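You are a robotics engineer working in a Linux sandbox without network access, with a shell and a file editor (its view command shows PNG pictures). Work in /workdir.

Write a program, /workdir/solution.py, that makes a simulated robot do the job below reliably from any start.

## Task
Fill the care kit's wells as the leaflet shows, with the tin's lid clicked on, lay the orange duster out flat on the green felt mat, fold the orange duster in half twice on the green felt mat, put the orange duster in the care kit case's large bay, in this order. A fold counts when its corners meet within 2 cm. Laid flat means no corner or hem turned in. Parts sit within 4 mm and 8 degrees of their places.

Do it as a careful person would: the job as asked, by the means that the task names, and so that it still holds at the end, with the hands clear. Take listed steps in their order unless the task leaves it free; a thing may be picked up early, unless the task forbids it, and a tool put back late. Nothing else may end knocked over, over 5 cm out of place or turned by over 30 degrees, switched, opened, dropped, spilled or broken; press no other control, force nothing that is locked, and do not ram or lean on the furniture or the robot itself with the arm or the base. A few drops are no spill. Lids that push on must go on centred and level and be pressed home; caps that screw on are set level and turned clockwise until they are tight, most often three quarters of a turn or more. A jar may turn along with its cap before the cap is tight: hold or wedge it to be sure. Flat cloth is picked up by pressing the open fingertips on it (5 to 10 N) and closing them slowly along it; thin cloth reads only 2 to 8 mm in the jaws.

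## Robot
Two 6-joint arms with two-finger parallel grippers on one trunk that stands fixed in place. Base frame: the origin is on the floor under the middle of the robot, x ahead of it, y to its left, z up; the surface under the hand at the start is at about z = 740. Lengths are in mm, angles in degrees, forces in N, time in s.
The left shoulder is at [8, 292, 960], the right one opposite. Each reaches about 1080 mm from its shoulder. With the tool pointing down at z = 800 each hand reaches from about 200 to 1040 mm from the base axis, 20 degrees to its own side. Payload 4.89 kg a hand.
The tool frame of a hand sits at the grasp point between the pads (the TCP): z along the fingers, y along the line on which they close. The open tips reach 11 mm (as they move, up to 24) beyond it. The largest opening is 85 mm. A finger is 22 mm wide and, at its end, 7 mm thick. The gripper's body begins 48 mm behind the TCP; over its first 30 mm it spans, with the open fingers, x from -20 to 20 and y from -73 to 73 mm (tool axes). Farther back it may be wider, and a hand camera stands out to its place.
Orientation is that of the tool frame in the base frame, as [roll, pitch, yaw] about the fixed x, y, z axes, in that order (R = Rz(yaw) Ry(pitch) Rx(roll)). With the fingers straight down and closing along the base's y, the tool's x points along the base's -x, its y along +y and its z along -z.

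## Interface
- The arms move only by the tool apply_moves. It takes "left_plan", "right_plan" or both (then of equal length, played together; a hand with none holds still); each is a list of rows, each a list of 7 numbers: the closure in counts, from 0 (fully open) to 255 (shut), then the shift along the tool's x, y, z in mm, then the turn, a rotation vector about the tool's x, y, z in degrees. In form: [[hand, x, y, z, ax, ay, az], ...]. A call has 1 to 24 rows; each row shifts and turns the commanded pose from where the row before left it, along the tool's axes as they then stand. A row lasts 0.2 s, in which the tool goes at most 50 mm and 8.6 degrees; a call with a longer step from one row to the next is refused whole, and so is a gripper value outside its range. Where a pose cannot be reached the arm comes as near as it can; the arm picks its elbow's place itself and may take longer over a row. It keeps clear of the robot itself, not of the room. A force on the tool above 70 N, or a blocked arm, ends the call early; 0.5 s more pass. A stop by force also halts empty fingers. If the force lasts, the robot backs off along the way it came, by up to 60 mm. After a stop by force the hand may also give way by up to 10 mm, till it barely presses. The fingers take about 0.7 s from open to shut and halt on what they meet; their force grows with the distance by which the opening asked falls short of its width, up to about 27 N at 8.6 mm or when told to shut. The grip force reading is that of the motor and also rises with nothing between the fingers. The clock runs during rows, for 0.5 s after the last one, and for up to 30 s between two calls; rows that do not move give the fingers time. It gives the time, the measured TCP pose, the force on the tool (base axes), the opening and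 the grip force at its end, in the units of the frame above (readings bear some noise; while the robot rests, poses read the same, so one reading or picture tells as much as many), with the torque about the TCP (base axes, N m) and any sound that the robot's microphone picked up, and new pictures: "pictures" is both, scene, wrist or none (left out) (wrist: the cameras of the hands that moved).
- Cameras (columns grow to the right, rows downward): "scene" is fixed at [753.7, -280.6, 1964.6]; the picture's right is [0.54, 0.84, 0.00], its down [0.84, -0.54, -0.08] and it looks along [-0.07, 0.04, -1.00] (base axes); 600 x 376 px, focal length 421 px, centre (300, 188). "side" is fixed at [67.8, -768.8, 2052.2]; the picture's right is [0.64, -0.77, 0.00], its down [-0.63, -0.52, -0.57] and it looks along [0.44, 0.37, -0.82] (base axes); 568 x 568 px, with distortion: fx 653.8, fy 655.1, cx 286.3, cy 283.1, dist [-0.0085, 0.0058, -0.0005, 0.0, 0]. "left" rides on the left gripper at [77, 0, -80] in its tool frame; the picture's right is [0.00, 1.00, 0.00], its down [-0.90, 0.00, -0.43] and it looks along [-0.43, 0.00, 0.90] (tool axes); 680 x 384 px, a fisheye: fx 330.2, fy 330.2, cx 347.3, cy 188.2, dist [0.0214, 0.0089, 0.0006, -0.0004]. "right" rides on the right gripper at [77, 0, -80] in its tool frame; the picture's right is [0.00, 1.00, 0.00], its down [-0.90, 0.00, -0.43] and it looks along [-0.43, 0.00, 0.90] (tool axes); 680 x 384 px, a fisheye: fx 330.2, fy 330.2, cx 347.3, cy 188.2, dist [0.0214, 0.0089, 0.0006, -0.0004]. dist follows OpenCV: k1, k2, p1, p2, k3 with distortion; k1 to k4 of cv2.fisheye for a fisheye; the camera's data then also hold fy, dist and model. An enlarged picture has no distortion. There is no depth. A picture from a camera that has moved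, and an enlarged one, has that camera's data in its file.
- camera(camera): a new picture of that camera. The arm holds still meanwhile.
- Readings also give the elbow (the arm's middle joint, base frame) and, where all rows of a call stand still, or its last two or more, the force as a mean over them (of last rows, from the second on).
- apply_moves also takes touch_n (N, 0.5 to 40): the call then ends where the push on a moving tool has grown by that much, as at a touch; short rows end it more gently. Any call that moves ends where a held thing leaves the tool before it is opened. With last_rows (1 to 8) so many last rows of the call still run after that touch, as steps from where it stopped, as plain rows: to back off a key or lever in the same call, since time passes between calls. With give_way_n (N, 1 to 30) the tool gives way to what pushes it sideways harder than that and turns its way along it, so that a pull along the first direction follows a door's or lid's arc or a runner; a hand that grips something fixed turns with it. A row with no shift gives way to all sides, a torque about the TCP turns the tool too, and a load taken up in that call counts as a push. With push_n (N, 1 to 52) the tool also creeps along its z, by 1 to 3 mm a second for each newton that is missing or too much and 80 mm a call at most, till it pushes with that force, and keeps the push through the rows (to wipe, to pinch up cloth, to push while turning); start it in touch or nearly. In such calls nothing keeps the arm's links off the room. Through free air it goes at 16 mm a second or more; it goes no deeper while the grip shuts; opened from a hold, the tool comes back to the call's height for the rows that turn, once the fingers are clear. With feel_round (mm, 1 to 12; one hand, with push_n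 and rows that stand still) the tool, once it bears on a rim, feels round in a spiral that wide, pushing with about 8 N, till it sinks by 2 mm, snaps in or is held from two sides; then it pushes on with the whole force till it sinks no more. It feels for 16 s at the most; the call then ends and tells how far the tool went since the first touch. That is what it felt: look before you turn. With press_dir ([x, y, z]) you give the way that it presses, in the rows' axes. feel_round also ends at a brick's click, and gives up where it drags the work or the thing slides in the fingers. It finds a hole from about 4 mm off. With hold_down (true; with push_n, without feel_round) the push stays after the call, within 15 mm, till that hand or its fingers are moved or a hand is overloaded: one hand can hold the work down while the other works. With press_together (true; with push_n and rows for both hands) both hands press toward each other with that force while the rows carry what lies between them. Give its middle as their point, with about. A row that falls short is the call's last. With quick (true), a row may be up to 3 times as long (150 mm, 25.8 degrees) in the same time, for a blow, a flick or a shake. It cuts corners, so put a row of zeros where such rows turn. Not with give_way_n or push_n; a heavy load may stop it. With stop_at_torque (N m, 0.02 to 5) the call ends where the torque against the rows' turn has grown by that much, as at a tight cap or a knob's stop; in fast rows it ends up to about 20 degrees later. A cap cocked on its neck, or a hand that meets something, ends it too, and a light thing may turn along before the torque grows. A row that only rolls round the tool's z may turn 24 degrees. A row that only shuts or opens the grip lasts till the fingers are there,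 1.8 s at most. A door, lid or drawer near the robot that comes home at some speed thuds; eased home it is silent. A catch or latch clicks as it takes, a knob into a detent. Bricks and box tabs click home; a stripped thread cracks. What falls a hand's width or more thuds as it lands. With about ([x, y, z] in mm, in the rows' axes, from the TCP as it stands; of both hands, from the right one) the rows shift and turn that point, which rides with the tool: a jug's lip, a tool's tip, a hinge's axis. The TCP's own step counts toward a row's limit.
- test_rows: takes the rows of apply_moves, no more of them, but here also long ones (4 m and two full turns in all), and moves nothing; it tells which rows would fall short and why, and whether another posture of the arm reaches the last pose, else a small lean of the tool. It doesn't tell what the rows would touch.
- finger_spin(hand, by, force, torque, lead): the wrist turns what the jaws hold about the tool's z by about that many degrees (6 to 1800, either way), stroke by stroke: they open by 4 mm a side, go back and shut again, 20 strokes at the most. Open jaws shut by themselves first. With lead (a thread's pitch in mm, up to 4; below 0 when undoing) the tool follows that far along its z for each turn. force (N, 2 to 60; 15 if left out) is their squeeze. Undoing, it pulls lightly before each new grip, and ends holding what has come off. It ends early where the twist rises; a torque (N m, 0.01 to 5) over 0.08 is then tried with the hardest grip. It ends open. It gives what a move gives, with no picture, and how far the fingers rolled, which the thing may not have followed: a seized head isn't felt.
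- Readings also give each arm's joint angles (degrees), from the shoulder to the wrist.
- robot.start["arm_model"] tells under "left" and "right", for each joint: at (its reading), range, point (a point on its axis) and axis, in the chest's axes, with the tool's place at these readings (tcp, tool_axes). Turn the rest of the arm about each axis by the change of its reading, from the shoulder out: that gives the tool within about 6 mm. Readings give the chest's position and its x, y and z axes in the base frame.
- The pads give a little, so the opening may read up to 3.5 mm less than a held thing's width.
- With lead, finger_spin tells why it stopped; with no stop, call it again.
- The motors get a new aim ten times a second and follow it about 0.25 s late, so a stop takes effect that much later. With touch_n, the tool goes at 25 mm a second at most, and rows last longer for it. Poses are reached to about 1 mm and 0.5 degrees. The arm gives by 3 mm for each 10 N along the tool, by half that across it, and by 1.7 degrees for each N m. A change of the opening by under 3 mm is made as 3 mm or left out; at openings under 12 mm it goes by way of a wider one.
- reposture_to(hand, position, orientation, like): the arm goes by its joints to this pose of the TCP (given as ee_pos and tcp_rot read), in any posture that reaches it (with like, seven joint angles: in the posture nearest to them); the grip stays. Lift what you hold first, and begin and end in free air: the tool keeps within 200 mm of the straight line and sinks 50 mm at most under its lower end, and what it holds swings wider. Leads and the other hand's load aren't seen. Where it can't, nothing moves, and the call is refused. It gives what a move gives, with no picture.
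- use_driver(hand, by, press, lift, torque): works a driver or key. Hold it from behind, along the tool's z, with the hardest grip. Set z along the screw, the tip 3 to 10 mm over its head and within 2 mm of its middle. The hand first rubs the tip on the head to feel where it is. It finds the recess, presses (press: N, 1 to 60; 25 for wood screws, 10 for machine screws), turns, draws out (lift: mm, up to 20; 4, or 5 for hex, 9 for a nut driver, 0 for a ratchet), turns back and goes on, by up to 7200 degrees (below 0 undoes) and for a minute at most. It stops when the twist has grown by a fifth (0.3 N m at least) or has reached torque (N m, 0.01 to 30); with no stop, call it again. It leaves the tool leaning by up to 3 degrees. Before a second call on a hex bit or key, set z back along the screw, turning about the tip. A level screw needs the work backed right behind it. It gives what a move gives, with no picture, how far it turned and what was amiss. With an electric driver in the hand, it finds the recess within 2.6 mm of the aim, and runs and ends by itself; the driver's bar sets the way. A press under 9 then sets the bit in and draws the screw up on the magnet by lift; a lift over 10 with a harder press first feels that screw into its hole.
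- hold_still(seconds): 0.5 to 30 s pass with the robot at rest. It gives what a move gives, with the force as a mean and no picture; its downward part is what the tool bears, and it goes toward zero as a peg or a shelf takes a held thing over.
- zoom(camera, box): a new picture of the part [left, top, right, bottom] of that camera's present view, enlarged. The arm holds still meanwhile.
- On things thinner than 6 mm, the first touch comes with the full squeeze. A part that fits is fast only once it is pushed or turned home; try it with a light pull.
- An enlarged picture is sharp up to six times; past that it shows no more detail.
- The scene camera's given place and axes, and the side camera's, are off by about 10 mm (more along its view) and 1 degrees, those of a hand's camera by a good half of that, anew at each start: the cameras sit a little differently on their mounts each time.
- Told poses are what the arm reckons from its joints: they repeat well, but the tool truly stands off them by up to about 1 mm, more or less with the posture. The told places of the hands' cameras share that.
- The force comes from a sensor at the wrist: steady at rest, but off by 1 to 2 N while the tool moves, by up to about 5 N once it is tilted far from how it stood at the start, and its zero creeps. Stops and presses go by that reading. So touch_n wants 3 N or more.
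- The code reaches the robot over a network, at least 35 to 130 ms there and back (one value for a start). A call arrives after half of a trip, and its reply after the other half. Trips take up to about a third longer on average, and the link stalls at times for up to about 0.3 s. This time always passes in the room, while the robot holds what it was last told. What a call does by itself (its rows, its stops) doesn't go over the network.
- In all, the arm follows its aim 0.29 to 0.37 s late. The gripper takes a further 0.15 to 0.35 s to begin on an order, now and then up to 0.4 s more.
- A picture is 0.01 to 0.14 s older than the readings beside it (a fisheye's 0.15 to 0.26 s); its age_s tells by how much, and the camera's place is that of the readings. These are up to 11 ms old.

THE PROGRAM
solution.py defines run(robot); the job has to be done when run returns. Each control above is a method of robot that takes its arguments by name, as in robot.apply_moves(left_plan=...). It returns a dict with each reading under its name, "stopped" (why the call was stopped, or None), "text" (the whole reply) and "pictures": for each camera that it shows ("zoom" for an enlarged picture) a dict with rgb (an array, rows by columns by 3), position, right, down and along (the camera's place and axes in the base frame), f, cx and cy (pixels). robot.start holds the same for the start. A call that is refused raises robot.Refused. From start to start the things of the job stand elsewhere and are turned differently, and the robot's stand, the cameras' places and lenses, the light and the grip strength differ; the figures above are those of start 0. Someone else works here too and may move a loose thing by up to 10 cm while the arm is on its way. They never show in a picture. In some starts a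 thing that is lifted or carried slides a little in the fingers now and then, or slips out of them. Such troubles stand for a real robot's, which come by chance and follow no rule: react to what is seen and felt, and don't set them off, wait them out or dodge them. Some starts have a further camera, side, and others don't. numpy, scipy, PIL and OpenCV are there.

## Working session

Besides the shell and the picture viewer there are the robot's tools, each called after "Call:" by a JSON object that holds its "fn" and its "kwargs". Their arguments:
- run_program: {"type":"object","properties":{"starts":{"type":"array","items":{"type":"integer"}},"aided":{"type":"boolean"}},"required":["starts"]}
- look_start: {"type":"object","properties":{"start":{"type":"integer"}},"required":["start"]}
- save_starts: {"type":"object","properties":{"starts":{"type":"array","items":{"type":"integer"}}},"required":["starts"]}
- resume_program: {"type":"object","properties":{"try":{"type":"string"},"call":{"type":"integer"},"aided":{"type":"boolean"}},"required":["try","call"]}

Start 0 reads:
clock: 0.0
left_ee_pos: [555.9, 70.8, 1052.6]
left_tcp_rot: [180.0, 0.0, 180.0]
left_ft_force: [0.0, 0.0, 0.0]
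left_torque: [0.0, 0.0, 0.0]
left_finger_gap: 85.2
left_grip_force: 0.1
left_joint angles: [22.4, 14.6, 0.0, 86.7, 101.3, 90.0, 22.4]
left_elbow: [156.0, 373.1, 1371.0]
right_ee_pos: [535.1, -353.7, 1052.0]
right_tcp_rot: [-180.0, -0.1, 180.0]
right_ft_force: [0.0, 0.0, 0.0]
right_torque: [0.0, 0.0, 0.0]
right_finger_gap: 85.2
right_grip_force: 0.0
right_joint angles: [-8.3, -2.8, 0.0, 106.1, 103.2, 90.0, -8.2]
right_elbow: [41.0, -409.8, 1384.7]
chest position: [-0.1, -0.1, 960.0]
chest axes: [[1.0, 0.0, 0.0], [0.0, 1.0, 0.0], [0.0, 0.0, 1.0]]
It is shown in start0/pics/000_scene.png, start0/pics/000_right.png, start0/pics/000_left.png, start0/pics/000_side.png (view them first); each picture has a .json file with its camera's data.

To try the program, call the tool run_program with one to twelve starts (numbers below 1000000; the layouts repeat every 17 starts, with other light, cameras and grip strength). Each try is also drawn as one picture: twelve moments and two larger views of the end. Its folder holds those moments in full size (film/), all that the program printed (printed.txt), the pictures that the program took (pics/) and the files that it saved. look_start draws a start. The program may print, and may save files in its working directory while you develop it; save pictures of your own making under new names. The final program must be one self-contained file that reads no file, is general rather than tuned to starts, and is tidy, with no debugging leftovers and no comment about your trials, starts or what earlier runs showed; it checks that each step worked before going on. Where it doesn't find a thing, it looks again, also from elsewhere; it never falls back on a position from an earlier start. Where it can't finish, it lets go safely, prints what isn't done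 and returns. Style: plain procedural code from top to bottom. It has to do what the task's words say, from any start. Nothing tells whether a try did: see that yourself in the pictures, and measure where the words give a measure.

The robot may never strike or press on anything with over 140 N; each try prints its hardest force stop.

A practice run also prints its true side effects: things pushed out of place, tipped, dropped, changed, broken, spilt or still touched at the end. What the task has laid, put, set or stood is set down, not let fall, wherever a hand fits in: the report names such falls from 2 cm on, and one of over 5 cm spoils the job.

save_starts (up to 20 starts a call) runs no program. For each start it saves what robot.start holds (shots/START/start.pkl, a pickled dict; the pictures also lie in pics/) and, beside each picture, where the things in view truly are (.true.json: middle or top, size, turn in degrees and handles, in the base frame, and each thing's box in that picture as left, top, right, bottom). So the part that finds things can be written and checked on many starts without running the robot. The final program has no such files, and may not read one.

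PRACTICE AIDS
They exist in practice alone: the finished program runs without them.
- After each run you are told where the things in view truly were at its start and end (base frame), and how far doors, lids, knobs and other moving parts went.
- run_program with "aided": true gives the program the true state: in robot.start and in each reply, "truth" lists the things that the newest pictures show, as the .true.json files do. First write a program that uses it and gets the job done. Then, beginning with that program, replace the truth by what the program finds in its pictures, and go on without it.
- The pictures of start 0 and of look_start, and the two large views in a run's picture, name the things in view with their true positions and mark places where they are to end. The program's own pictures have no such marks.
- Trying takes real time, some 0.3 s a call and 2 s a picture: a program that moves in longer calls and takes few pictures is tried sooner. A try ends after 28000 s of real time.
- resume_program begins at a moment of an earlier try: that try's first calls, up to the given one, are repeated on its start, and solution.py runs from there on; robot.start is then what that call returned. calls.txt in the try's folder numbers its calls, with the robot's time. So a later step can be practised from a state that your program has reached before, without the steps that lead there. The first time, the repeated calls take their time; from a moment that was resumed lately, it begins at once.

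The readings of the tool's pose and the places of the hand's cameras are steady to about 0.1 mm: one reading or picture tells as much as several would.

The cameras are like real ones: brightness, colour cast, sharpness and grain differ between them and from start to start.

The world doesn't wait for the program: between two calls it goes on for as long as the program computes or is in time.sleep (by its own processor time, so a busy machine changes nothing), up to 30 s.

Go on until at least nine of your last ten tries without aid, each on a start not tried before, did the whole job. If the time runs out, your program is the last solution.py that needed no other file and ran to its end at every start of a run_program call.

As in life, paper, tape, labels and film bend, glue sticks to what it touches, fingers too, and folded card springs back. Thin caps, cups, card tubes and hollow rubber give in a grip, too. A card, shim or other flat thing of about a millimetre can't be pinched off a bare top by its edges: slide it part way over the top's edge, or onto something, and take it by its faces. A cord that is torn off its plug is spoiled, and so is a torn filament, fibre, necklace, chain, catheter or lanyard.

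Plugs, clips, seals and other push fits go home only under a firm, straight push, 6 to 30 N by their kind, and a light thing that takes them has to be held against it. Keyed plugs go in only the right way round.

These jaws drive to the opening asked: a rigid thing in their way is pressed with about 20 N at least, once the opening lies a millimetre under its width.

```bash
cd /workdir; ls -laR . | head -50; cat start0/pics/*.json; nproc; free -g; python3 -c "import sys,numpy,scipy,cv2,PIL;print(sys.version,numpy.__version__,scipy.__version__,cv2.__version__)"
```

```text
.:
total 16
drwxr-xr-x  4 agent agent 4096 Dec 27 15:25 .
drwxr-xr-x 22 root  root  4096 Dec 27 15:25 ..
drwxr-xr-x  2 agent agent 4096 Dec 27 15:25 pics
drwxr-xr-x  3 agent agent 4096 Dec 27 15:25 start0

./pics:
total 8
drwxr-xr-x 2 agent agent 4096 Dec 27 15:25 .
drwxr-xr-x 4 agent agent 4096 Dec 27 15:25 ..

./start0:
total 12
drwxr-xr-x 3 agent agent 4096 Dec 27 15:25 .
drwxr-xr-x 4 agent agent 4096 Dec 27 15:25 ..
drwxr-xr-x 2 agent agent 4096 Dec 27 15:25 pics

./start0/pics:
total 1528
drwxr-xr-x 2 agent agent   4096 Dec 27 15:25 .
drwxr-xr-x 3 agent agent   4096 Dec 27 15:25 ..
-rw-r--r-- 1 agent agent    264 Jan  1  1970 000_left.json
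-rw-r--r-- 1 agent agent 395736 Jan  1  1970 000_left.png
-rw-r--r-- 1 agent agent    271 Jan  1  1970 000_right.json
-rw-r--r-- 1 agent agent 365984 Jan  1  1970 000_right.png
-rw-r--r-- 1 agent agent    196 Jan  1  1970 000_scene.json
-rw-r--r-- 1 agent agent 326925 Jan  1  1970 000_scene.png
-rw-r--r-- 1 agent agent    269 Jan  1  1970 000_side.json
-rw-r--r-- 1 agent agent 442972 Jan  1  1970 000_side.png
{"position": [478.8, 70.3, 1132.4], "right": [0.0, 1.0, -0.001], "down": [0.9027, 0.0004, 0.4303], "along": [0.4303, -0.001, -0.9027], "f": 330.2, "cx": 347.3, "cy": 188.2, "fy": 330.2, "dist": [0.0214, 0.0089, 0.0006, -0.0004], "model": "fisheye", "age_s": 0.167}{"position": [458.1, -353.6, 1132.5], "right": [0.0003, 1.0, -0.0013], "down": [0.9032, 0.0002, 0.4293], "along": [0.4293, -0.0013, -0.9032], "f": 330.2, "cx": 347.3, "cy": 188.2, "fy": 330.2, "dist": [0.0214, 0.0089, 0.0006, -0.0004], "model": "fisheye", "age_s": 0.228}{"position": [753.7, -280.6, 1964.6], "right": [0.5401, 0.8416, 0.0], "down": [0.8388, -0.5383, -0.0813], "along": [-0.0684, 0.0439, -0.9967], "f": 420.6, "cx": 300.0, "cy": 188.0, "age_s": 0.059}{"position": [67.8, -768.8, 2052.2], "right": [0.6366, -0.7712, 0.0], "down": [-0.631, -0.5209, -0.575], "along": [0.4434, 0.366, -0.8182], "f": 653.8, "cx": 286.3, "cy": 283.1, "fy": 655.1, "dist": [-0.0085, 0.0058, -0.0005, 0.0, 0], "model": "radial", "age_s": 0.092}2
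               total        used        free      shared  buff/cache   available
Mem:               3           0           3           0           0           3
Swap:              0           0           0
3.13.15 (main, Aug  5 2026, 12:25:43) [GCC 15.3.0] 2.3.5 1.16.1 4.12.0
```

View /workdir/start0/pics/000_scene.png

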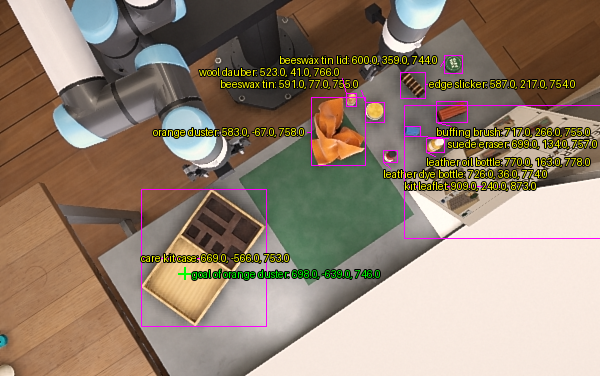

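View /workdir/start0/pics/000_right.png

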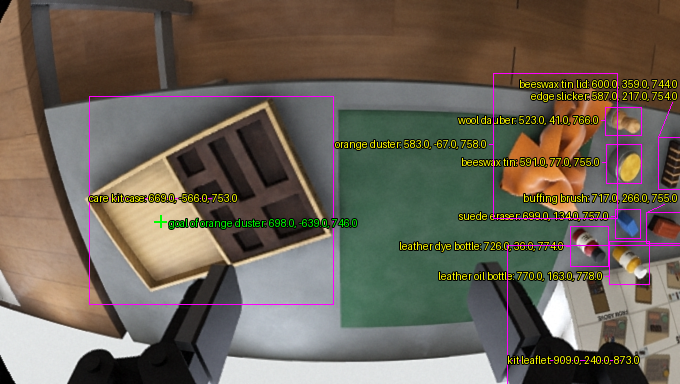

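View /workdir/start0/pics/000_left.png

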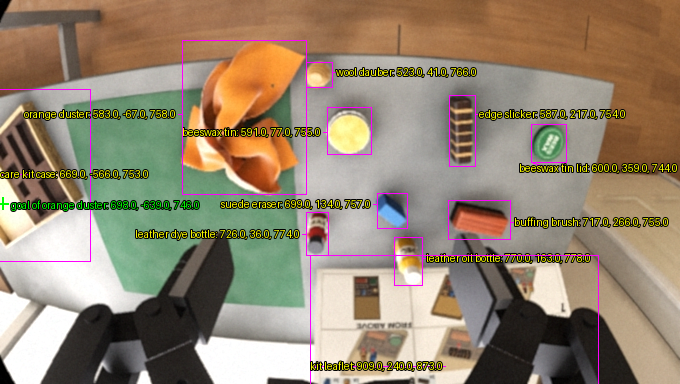

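View /workdir/start0/pics/000_side.png

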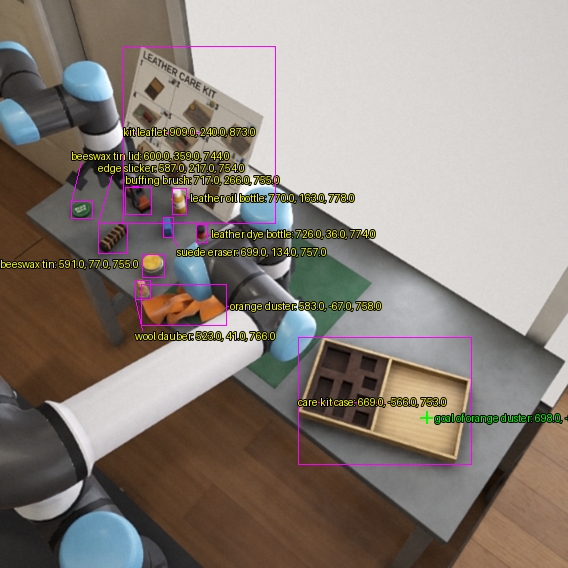

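Call:
{"fn": "save_starts", "kwargs": {"starts": [0,1,2,3,4,5,6,7,8,9,10,11,12,13,14,15,16]}}

```text
shots/0: start.pkl, pics/000_scene.true.json, pics/000_right.true.json, pics/000_left.true.json, pics/000_side.true.json
shots/1: start.pkl, pics/000_scene.true.json, pics/000_right.true.json, pics/000_left.true.json, pics/000_side.true.json
shots/2: start.pkl, pics/000_scene.true.json, pics/000_right.true.json, pics/000_left.true.json, pics/000_side.true.json
shots/3: start.pkl, pics/000_scene.true.json, pics/000_right.true.json, pics/000_left.true.json, pics/000_side.true.json
shots/4: start.pkl, pics/000_scene.true.json, pics/000_right.true.json, pics/000_left.true.json, pics/000_side.true.json
shots/5: start.pkl, pics/000_scene.true.json, pics/000_right.true.json, pics/000_left.true.json, pics/000_side.true.json
shots/6: start.pkl, pics/000_scene.true.json, pics/000_right.true.json, pics/000_left.true.json, pics/000_side.true.json
shots/7: start.pkl, pics/000_scene.true.json, pics/000_right.true.json, pics/000_left.true.json, pics/000_side.true.json
shots/8: start.pkl, pics/000_scene.true.json, pics/000_right.true.json, pics/000_left.true.json, pics/000_side.true.json
shots/9: start.pkl, pics/000_scene.true.json, pics/000_right.true.json, pics/000_left.true.json, pics/000_side.true.json
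shots/10: start.pkl, pics/000_scene.true.json, pics/000_right.true.json, pics/000_left.true.json, pics/000_side.true.json
shots/11: start.pkl, pics/000_scene.true.json, pics/000_right.true.json, pics/000_left.true.json, pics/000_side.true.json
shots/12: start.pkl, pics/000_scene.true.json, pics/000_right.true.json, pics/000_left.true.json, pics/000_side.true.json
shots/13: start.pkl, pics/000_scene.true.json, pics/000_right.true.json, pics/000_left.true.json, pics/000_side.true.json
shots/14: start.pkl, pics/000_scene.true.json, pics/000_right.true.json, pics/000_left.true.json, pics/000_side.true.json
shots/15: start.pkl, pics/000_scene.true.json, pics/000_right.true.json, pics/000_left.true.json, pics/000_side.true.json
shots/16: start.pkl, pics/000_scene.true.json, pics/000_right.true.json, pics/000_left.true.json, pics/000_side.true.json
```

```bash
cd /workdir; ls shots/0 shots/0/pics; cat shots/0/pics/000_scene.true.json; echo; python3 -c "
import pickle
d=pickle.load(open('shots/0/start.pkl','rb'))
for k,v in d.items():
    if k=='pictures':
        for c,p in v.items(): print(c,{a:(b if a!='rgb' else b.shape) for a,b in p.items()})
    else: print(k,':',v)
"
```

```text
shots/0:
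pics
start.pkl

shots/0/pics:
000_left.json
000_left.png
000_left.true.json
000_right.json
000_right.png
000_right.true.json
000_scene.json
000_scene.png
000_scene.true.json
000_side.json
000_side.png
000_side.true.json
{"time_s": 0.0, "things": [{"name": "care kit case", "centre": [669.0, -566.0, 753.0], "size": [190.0, 338.0, 26.0], "yaw": -158.0, "tilt": 0, "foot_top_z": [740.0, 766.0], "box": [141, 189, 266, 326]}, {"name": "beeswax tin", "centre": [591.0, 77.0, 755.0], "size": [52.0, 52.0, 30.0], "yaw": -142.0, "tilt": 0, "foot_top_z": [740.0, 770.0], "box": [365, 102, 384, 122]}, {"name": "buffing brush", "centre": [717.0, 266.0, 755.0], "size": [80.0, 31.0, 31.0], "yaw": 78.0, "tilt": 0, "foot_top_z": [740.0, 771.0], "box": [436, 101, 467, 122]}, {"name": "leather oil bottle", "centre": [770.0, 163.0, 778.0], "size": [32.0, 32.0, 76.0], "yaw": 174.0, "tilt": 0, "foot_top_z": [740.0, 816.0], "box": [426, 138, 444, 152]}, {"name": "leather dye bottle", "centre": [726.0, 36.0, 774.0], "size": [27.0, 27.0, 68.0], "yaw": 170.0, "tilt": 0, "foot_top_z": [740.0, 808.0], "box": [383, 150, 397, 162]}, {"name": "wool dauber", "centre": [523.0, 41.0, 766.0], "size": [29.0, 29.0, 52.0], "yaw": -99.0, "tilt": 0, "foot_top_z": [740.0, 792.0], "box": [346, 93, 356, 106]}, {"name": "edge slicker", "centre": [587.0, 217.0, 754.0], "size": [84.0, 22.0, 28.0], "yaw": 8.0, "tilt": 0, "foot_top_z": [740.0, 768.0], "box": [400, 72, 425, 98]}, {"name": "suede eraser", "centre": [699.0, 134.0, 757.0], "size": [18.0, 38.0, 34.0], "yaw": -40.0, "tilt": 0, "foot_top_z": [740.0, 774.0], "box": [404, 126, 420, 136]}, {"name": "beeswax tin lid", "centre": [600.0, 359.0, 744.0], "size": [52.0, 52.0, 9.0], "yaw": -20.0, "tilt": 0, "foot_top_z": [740.0, 749.0], "box": [444, 55, 462, 73]}, {"name":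 "orange duster", "centre": [583.0, -67.0, 758.0], "corners": [[488.0, -51.0, 741.0], [631.0, -148.0, 757.0], [666.0, -10.0, 760.0], [502.0, 25.0, 749.0]], "top_z": 802.0, "own_corners": [[502.0, 25.0, 749.0], [565.0, -72.0, 744.0], [556.0, -124.0, 743.0], [638.0, 12.0, 742.0]], "lies_open": 0.27, "box": [311, 97, 365, 165]}, {"name": "green felt mat", "top": [720.0, -180.0, 742.0], "size": [360.0, 360.0], "yaw": -90.0}, {"name": "care kit case's large bay", "top": [698.0, -639.0, 746.0], "size": [174.0, 166.0], "yaw": -158.0}, {"name": "kit leaflet", "centre": [909.0, 240.0, 873.0], "size": [420.0, 193.0, 265.0], "yaw": -90.0, "tilt": 0, "foot_top_z": [740.0, 1005.0], "box": [404, 105, 600, 238]}]}
stopped : None
text : clock: 0.0
left_ee_pos: [555.9, 70.8, 1052.6]
left_tcp_rot: [180.0, 0.0, 180.0]
left_ft_force: [0.0, 0.0, 0.0]
left_torque: [0.0, 0.0, 0.0]
left_finger_gap: 85.2
left_grip_force: 0.1
left_joint angles: [22.4, 14.6, 0.0, 86.7, 101.3, 90.0, 22.4]
left_elbow: [156.0, 373.1, 1371.0]
right_ee_pos: [535.1, -353.7, 1052.0]
right_tcp_rot: [-180.0, -0.1, 180.0]
right_ft_force: [0.0, 0.0, 0.0]
right_torque: [0.0, 0.0, 0.0]
right_finger_gap: 85.2
right_grip_force: 0.0
right_joint angles: [-8.3, -2.8, 0.0, 106.1, 103.2, 90.0, -8.2]
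right_elbow: [41.0, -409.8, 1384.7]
chest position: [-0.1, -0.1, 960.0]
chest axes: [[1.0, 0.0, 0.0], [0.0, 1.0, 0.0], [0.0, 0.0, 1.0]]
clock : 0.0
left_ee_pos : [555.9, 70.8, 1052.6]
left_tcp_rot : [180.0, 0.0, 180.0]
left_ft_force : [0.0, 0.0, 0.0]
left_torque : [0.0, 0.0, 0.0]
left_finger_gap : 85.2
left_grip_force : 0.1
left_joint angles : [22.4, 14.6, 0.0, 86.7, 101.3, 90.0, 22.4]
left_elbow : [156.0, 373.1, 1371.0]
right_ee_pos : [535.1, -353.7, 1052.0]
right_tcp_rot : [-180.0, -0.1, 180.0]
right_ft_force : [0.0, 0.0, 0.0]
right_torque : [0.0, 0.0, 0.0]
right_finger_gap : 85.2
right_grip_force : 0.0
right_joint angles : [-8.3, -2.8, 0.0, 106.1, 103.2, 90.0, -8.2]
right_elbow : [41.0, -409.8, 1384.7]
chest position : [-0.1, -0.1, 960.0]
chest axes : [[1.0, 0.0, 0.0], [0.0, 1.0, 0.0], [0.0, 0.0, 1.0]]
scene {'position': array([ 753.7, -280.6, 1964.6]), 'right': array([0.5401, 0.8416, 0.    ]), 'down': array([ 0.8388, -0.5383, -0.0813]), 'along': array([-0.0684,  0.0439, -0.9967]), 'f': 420.6, 'cx': 300.0, 'cy': 188.0, 'age_s': 0.059, 'rgb': (376, 600, 3)}
right {'position': array([ 458.1, -353.6, 1132.5]), 'right': array([ 3.0e-04,  1.0e+00, -1.3e-03]), 'down': array([9.032e-01, 2.000e-04, 4.293e-01]), 'along': array([ 0.4293, -0.0013, -0.9032]), 'f': 330.2, 'cx': 347.3, 'cy': 188.2, 'fy': 330.2, 'dist': array([ 0.0214,  0.0089,  0.0006, -0.0004]), 'model': 'fisheye', 'age_s': 0.228, 'rgb': (384, 680, 3)}
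left {'position': array([ 478.8,   70.3, 1132.4]), 'right': array([ 0.   ,  1.   , -0.001]), 'down': array([9.027e-01, 4.000e-04, 4.303e-01]), 'along': array([ 0.4303, -0.001 , -0.9027]), 'f': 330.2, 'cx': 347.3, 'cy': 188.2, 'fy': 330.2, 'dist': array([ 0.0214,  0.0089,  0.0006, -0.0004]), 'model': 'fisheye', 'age_s': 0.167, 'rgb': (384, 680, 3)}
side {'position': array([  67.8, -768.8, 2052.2]), 'right': array([ 0.6366, -0.7712,  0.    ]), 'down': array([-0.631 , -0.5209, -0.575 ]), 'along': array([ 0.4434,  0.366 , -0.8182]), 'f': 653.8, 'cx': 286.3, 'cy': 283.1, 'fy': 655.1, 'dist': array([-0.0085,  0.0058, -0.0005,  0.    ,  0.    ]), 'model': 'radial', 'age_s': 0.092, 'rgb': (568, 568, 3)}
arm_model : {'left': {'at': [22.38, 14.58, 0.0, 86.7, 101.27, 89.97, 22.36], 'range': [[-170.0, 170.0], [-95.0, 112.0], [0.0, 0.0], [2.0, 164.0], [-66.0, 273.0], [-170.0, 170.0], [-175.0, 175.0]], 'point': [[60.0, 420.0, 0.0], [7.5, 292.4, 0.0], [7.5, 292.4, 0.0], [156.3, 372.8, 411.3], [511.8, 226.4, 334.6], [463.4, 109.0, 334.6], [555.9, 70.9, 234.6]], 'axis': [[0.0, 0.0, -1.0], [0.3807, 0.9247, 0.0], [0.0, 0.0, 0.0], [0.3807, 0.9247, 0.0], [-0.3807, -0.9247, 0.0], [0.9247, -0.3807, -0.0002], [0.0004, 0.0004, 1.0]], 'slides': [False, False, False, False, False, False, False], 'tcp': [555.8, 70.8, 92.6], 'tool_axes': [[-1.0, 0.0002, 0.0004], [0.0002, 1.0, -0.0004], [-0.0004, -0.0004, -1.0]]}, 'right': {'at': [-8.27, -2.76, 0.0, 106.08, 103.24, 90.05, -8.23], 'range': [[-170.0, 170.0], [-95.0, 112.0], [0.0, 0.0], [2.0, 164.0], [-66.0, 273.0], [-170.0, 170.0], [-175.0, 175.0]], 'point': [[60.0, -420.0, 0.0], [79.8, -283.4, 0.0], [79.8, -283.4, 0.0], [40.7, -410.1, 424.5], [418.2, -465.0, 334.2], [436.5, -339.3, 334.2], [535.3, -353.7, 234.1]], 'axis': [[0.0, 0.0, 1.0], [0.1438, 0.9896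, 0.0], [0.0, 0.0, 0.0], [0.1438, 0.9896, 0.0], [-0.1438, -0.9896, 0.0], [-0.9896, 0.1438, 0.0013], [-0.0015, -0.0006, -1.0]], 'slides': [False, False, False, False, False, False, False], 'tcp': [535.1, -353.8, 92.1], 'tool_axes': [[-1.0, 0.0006, 0.0015], [0.0006, 1.0, -0.0006], [-0.0015, -0.0006, -1.0]]}}
```

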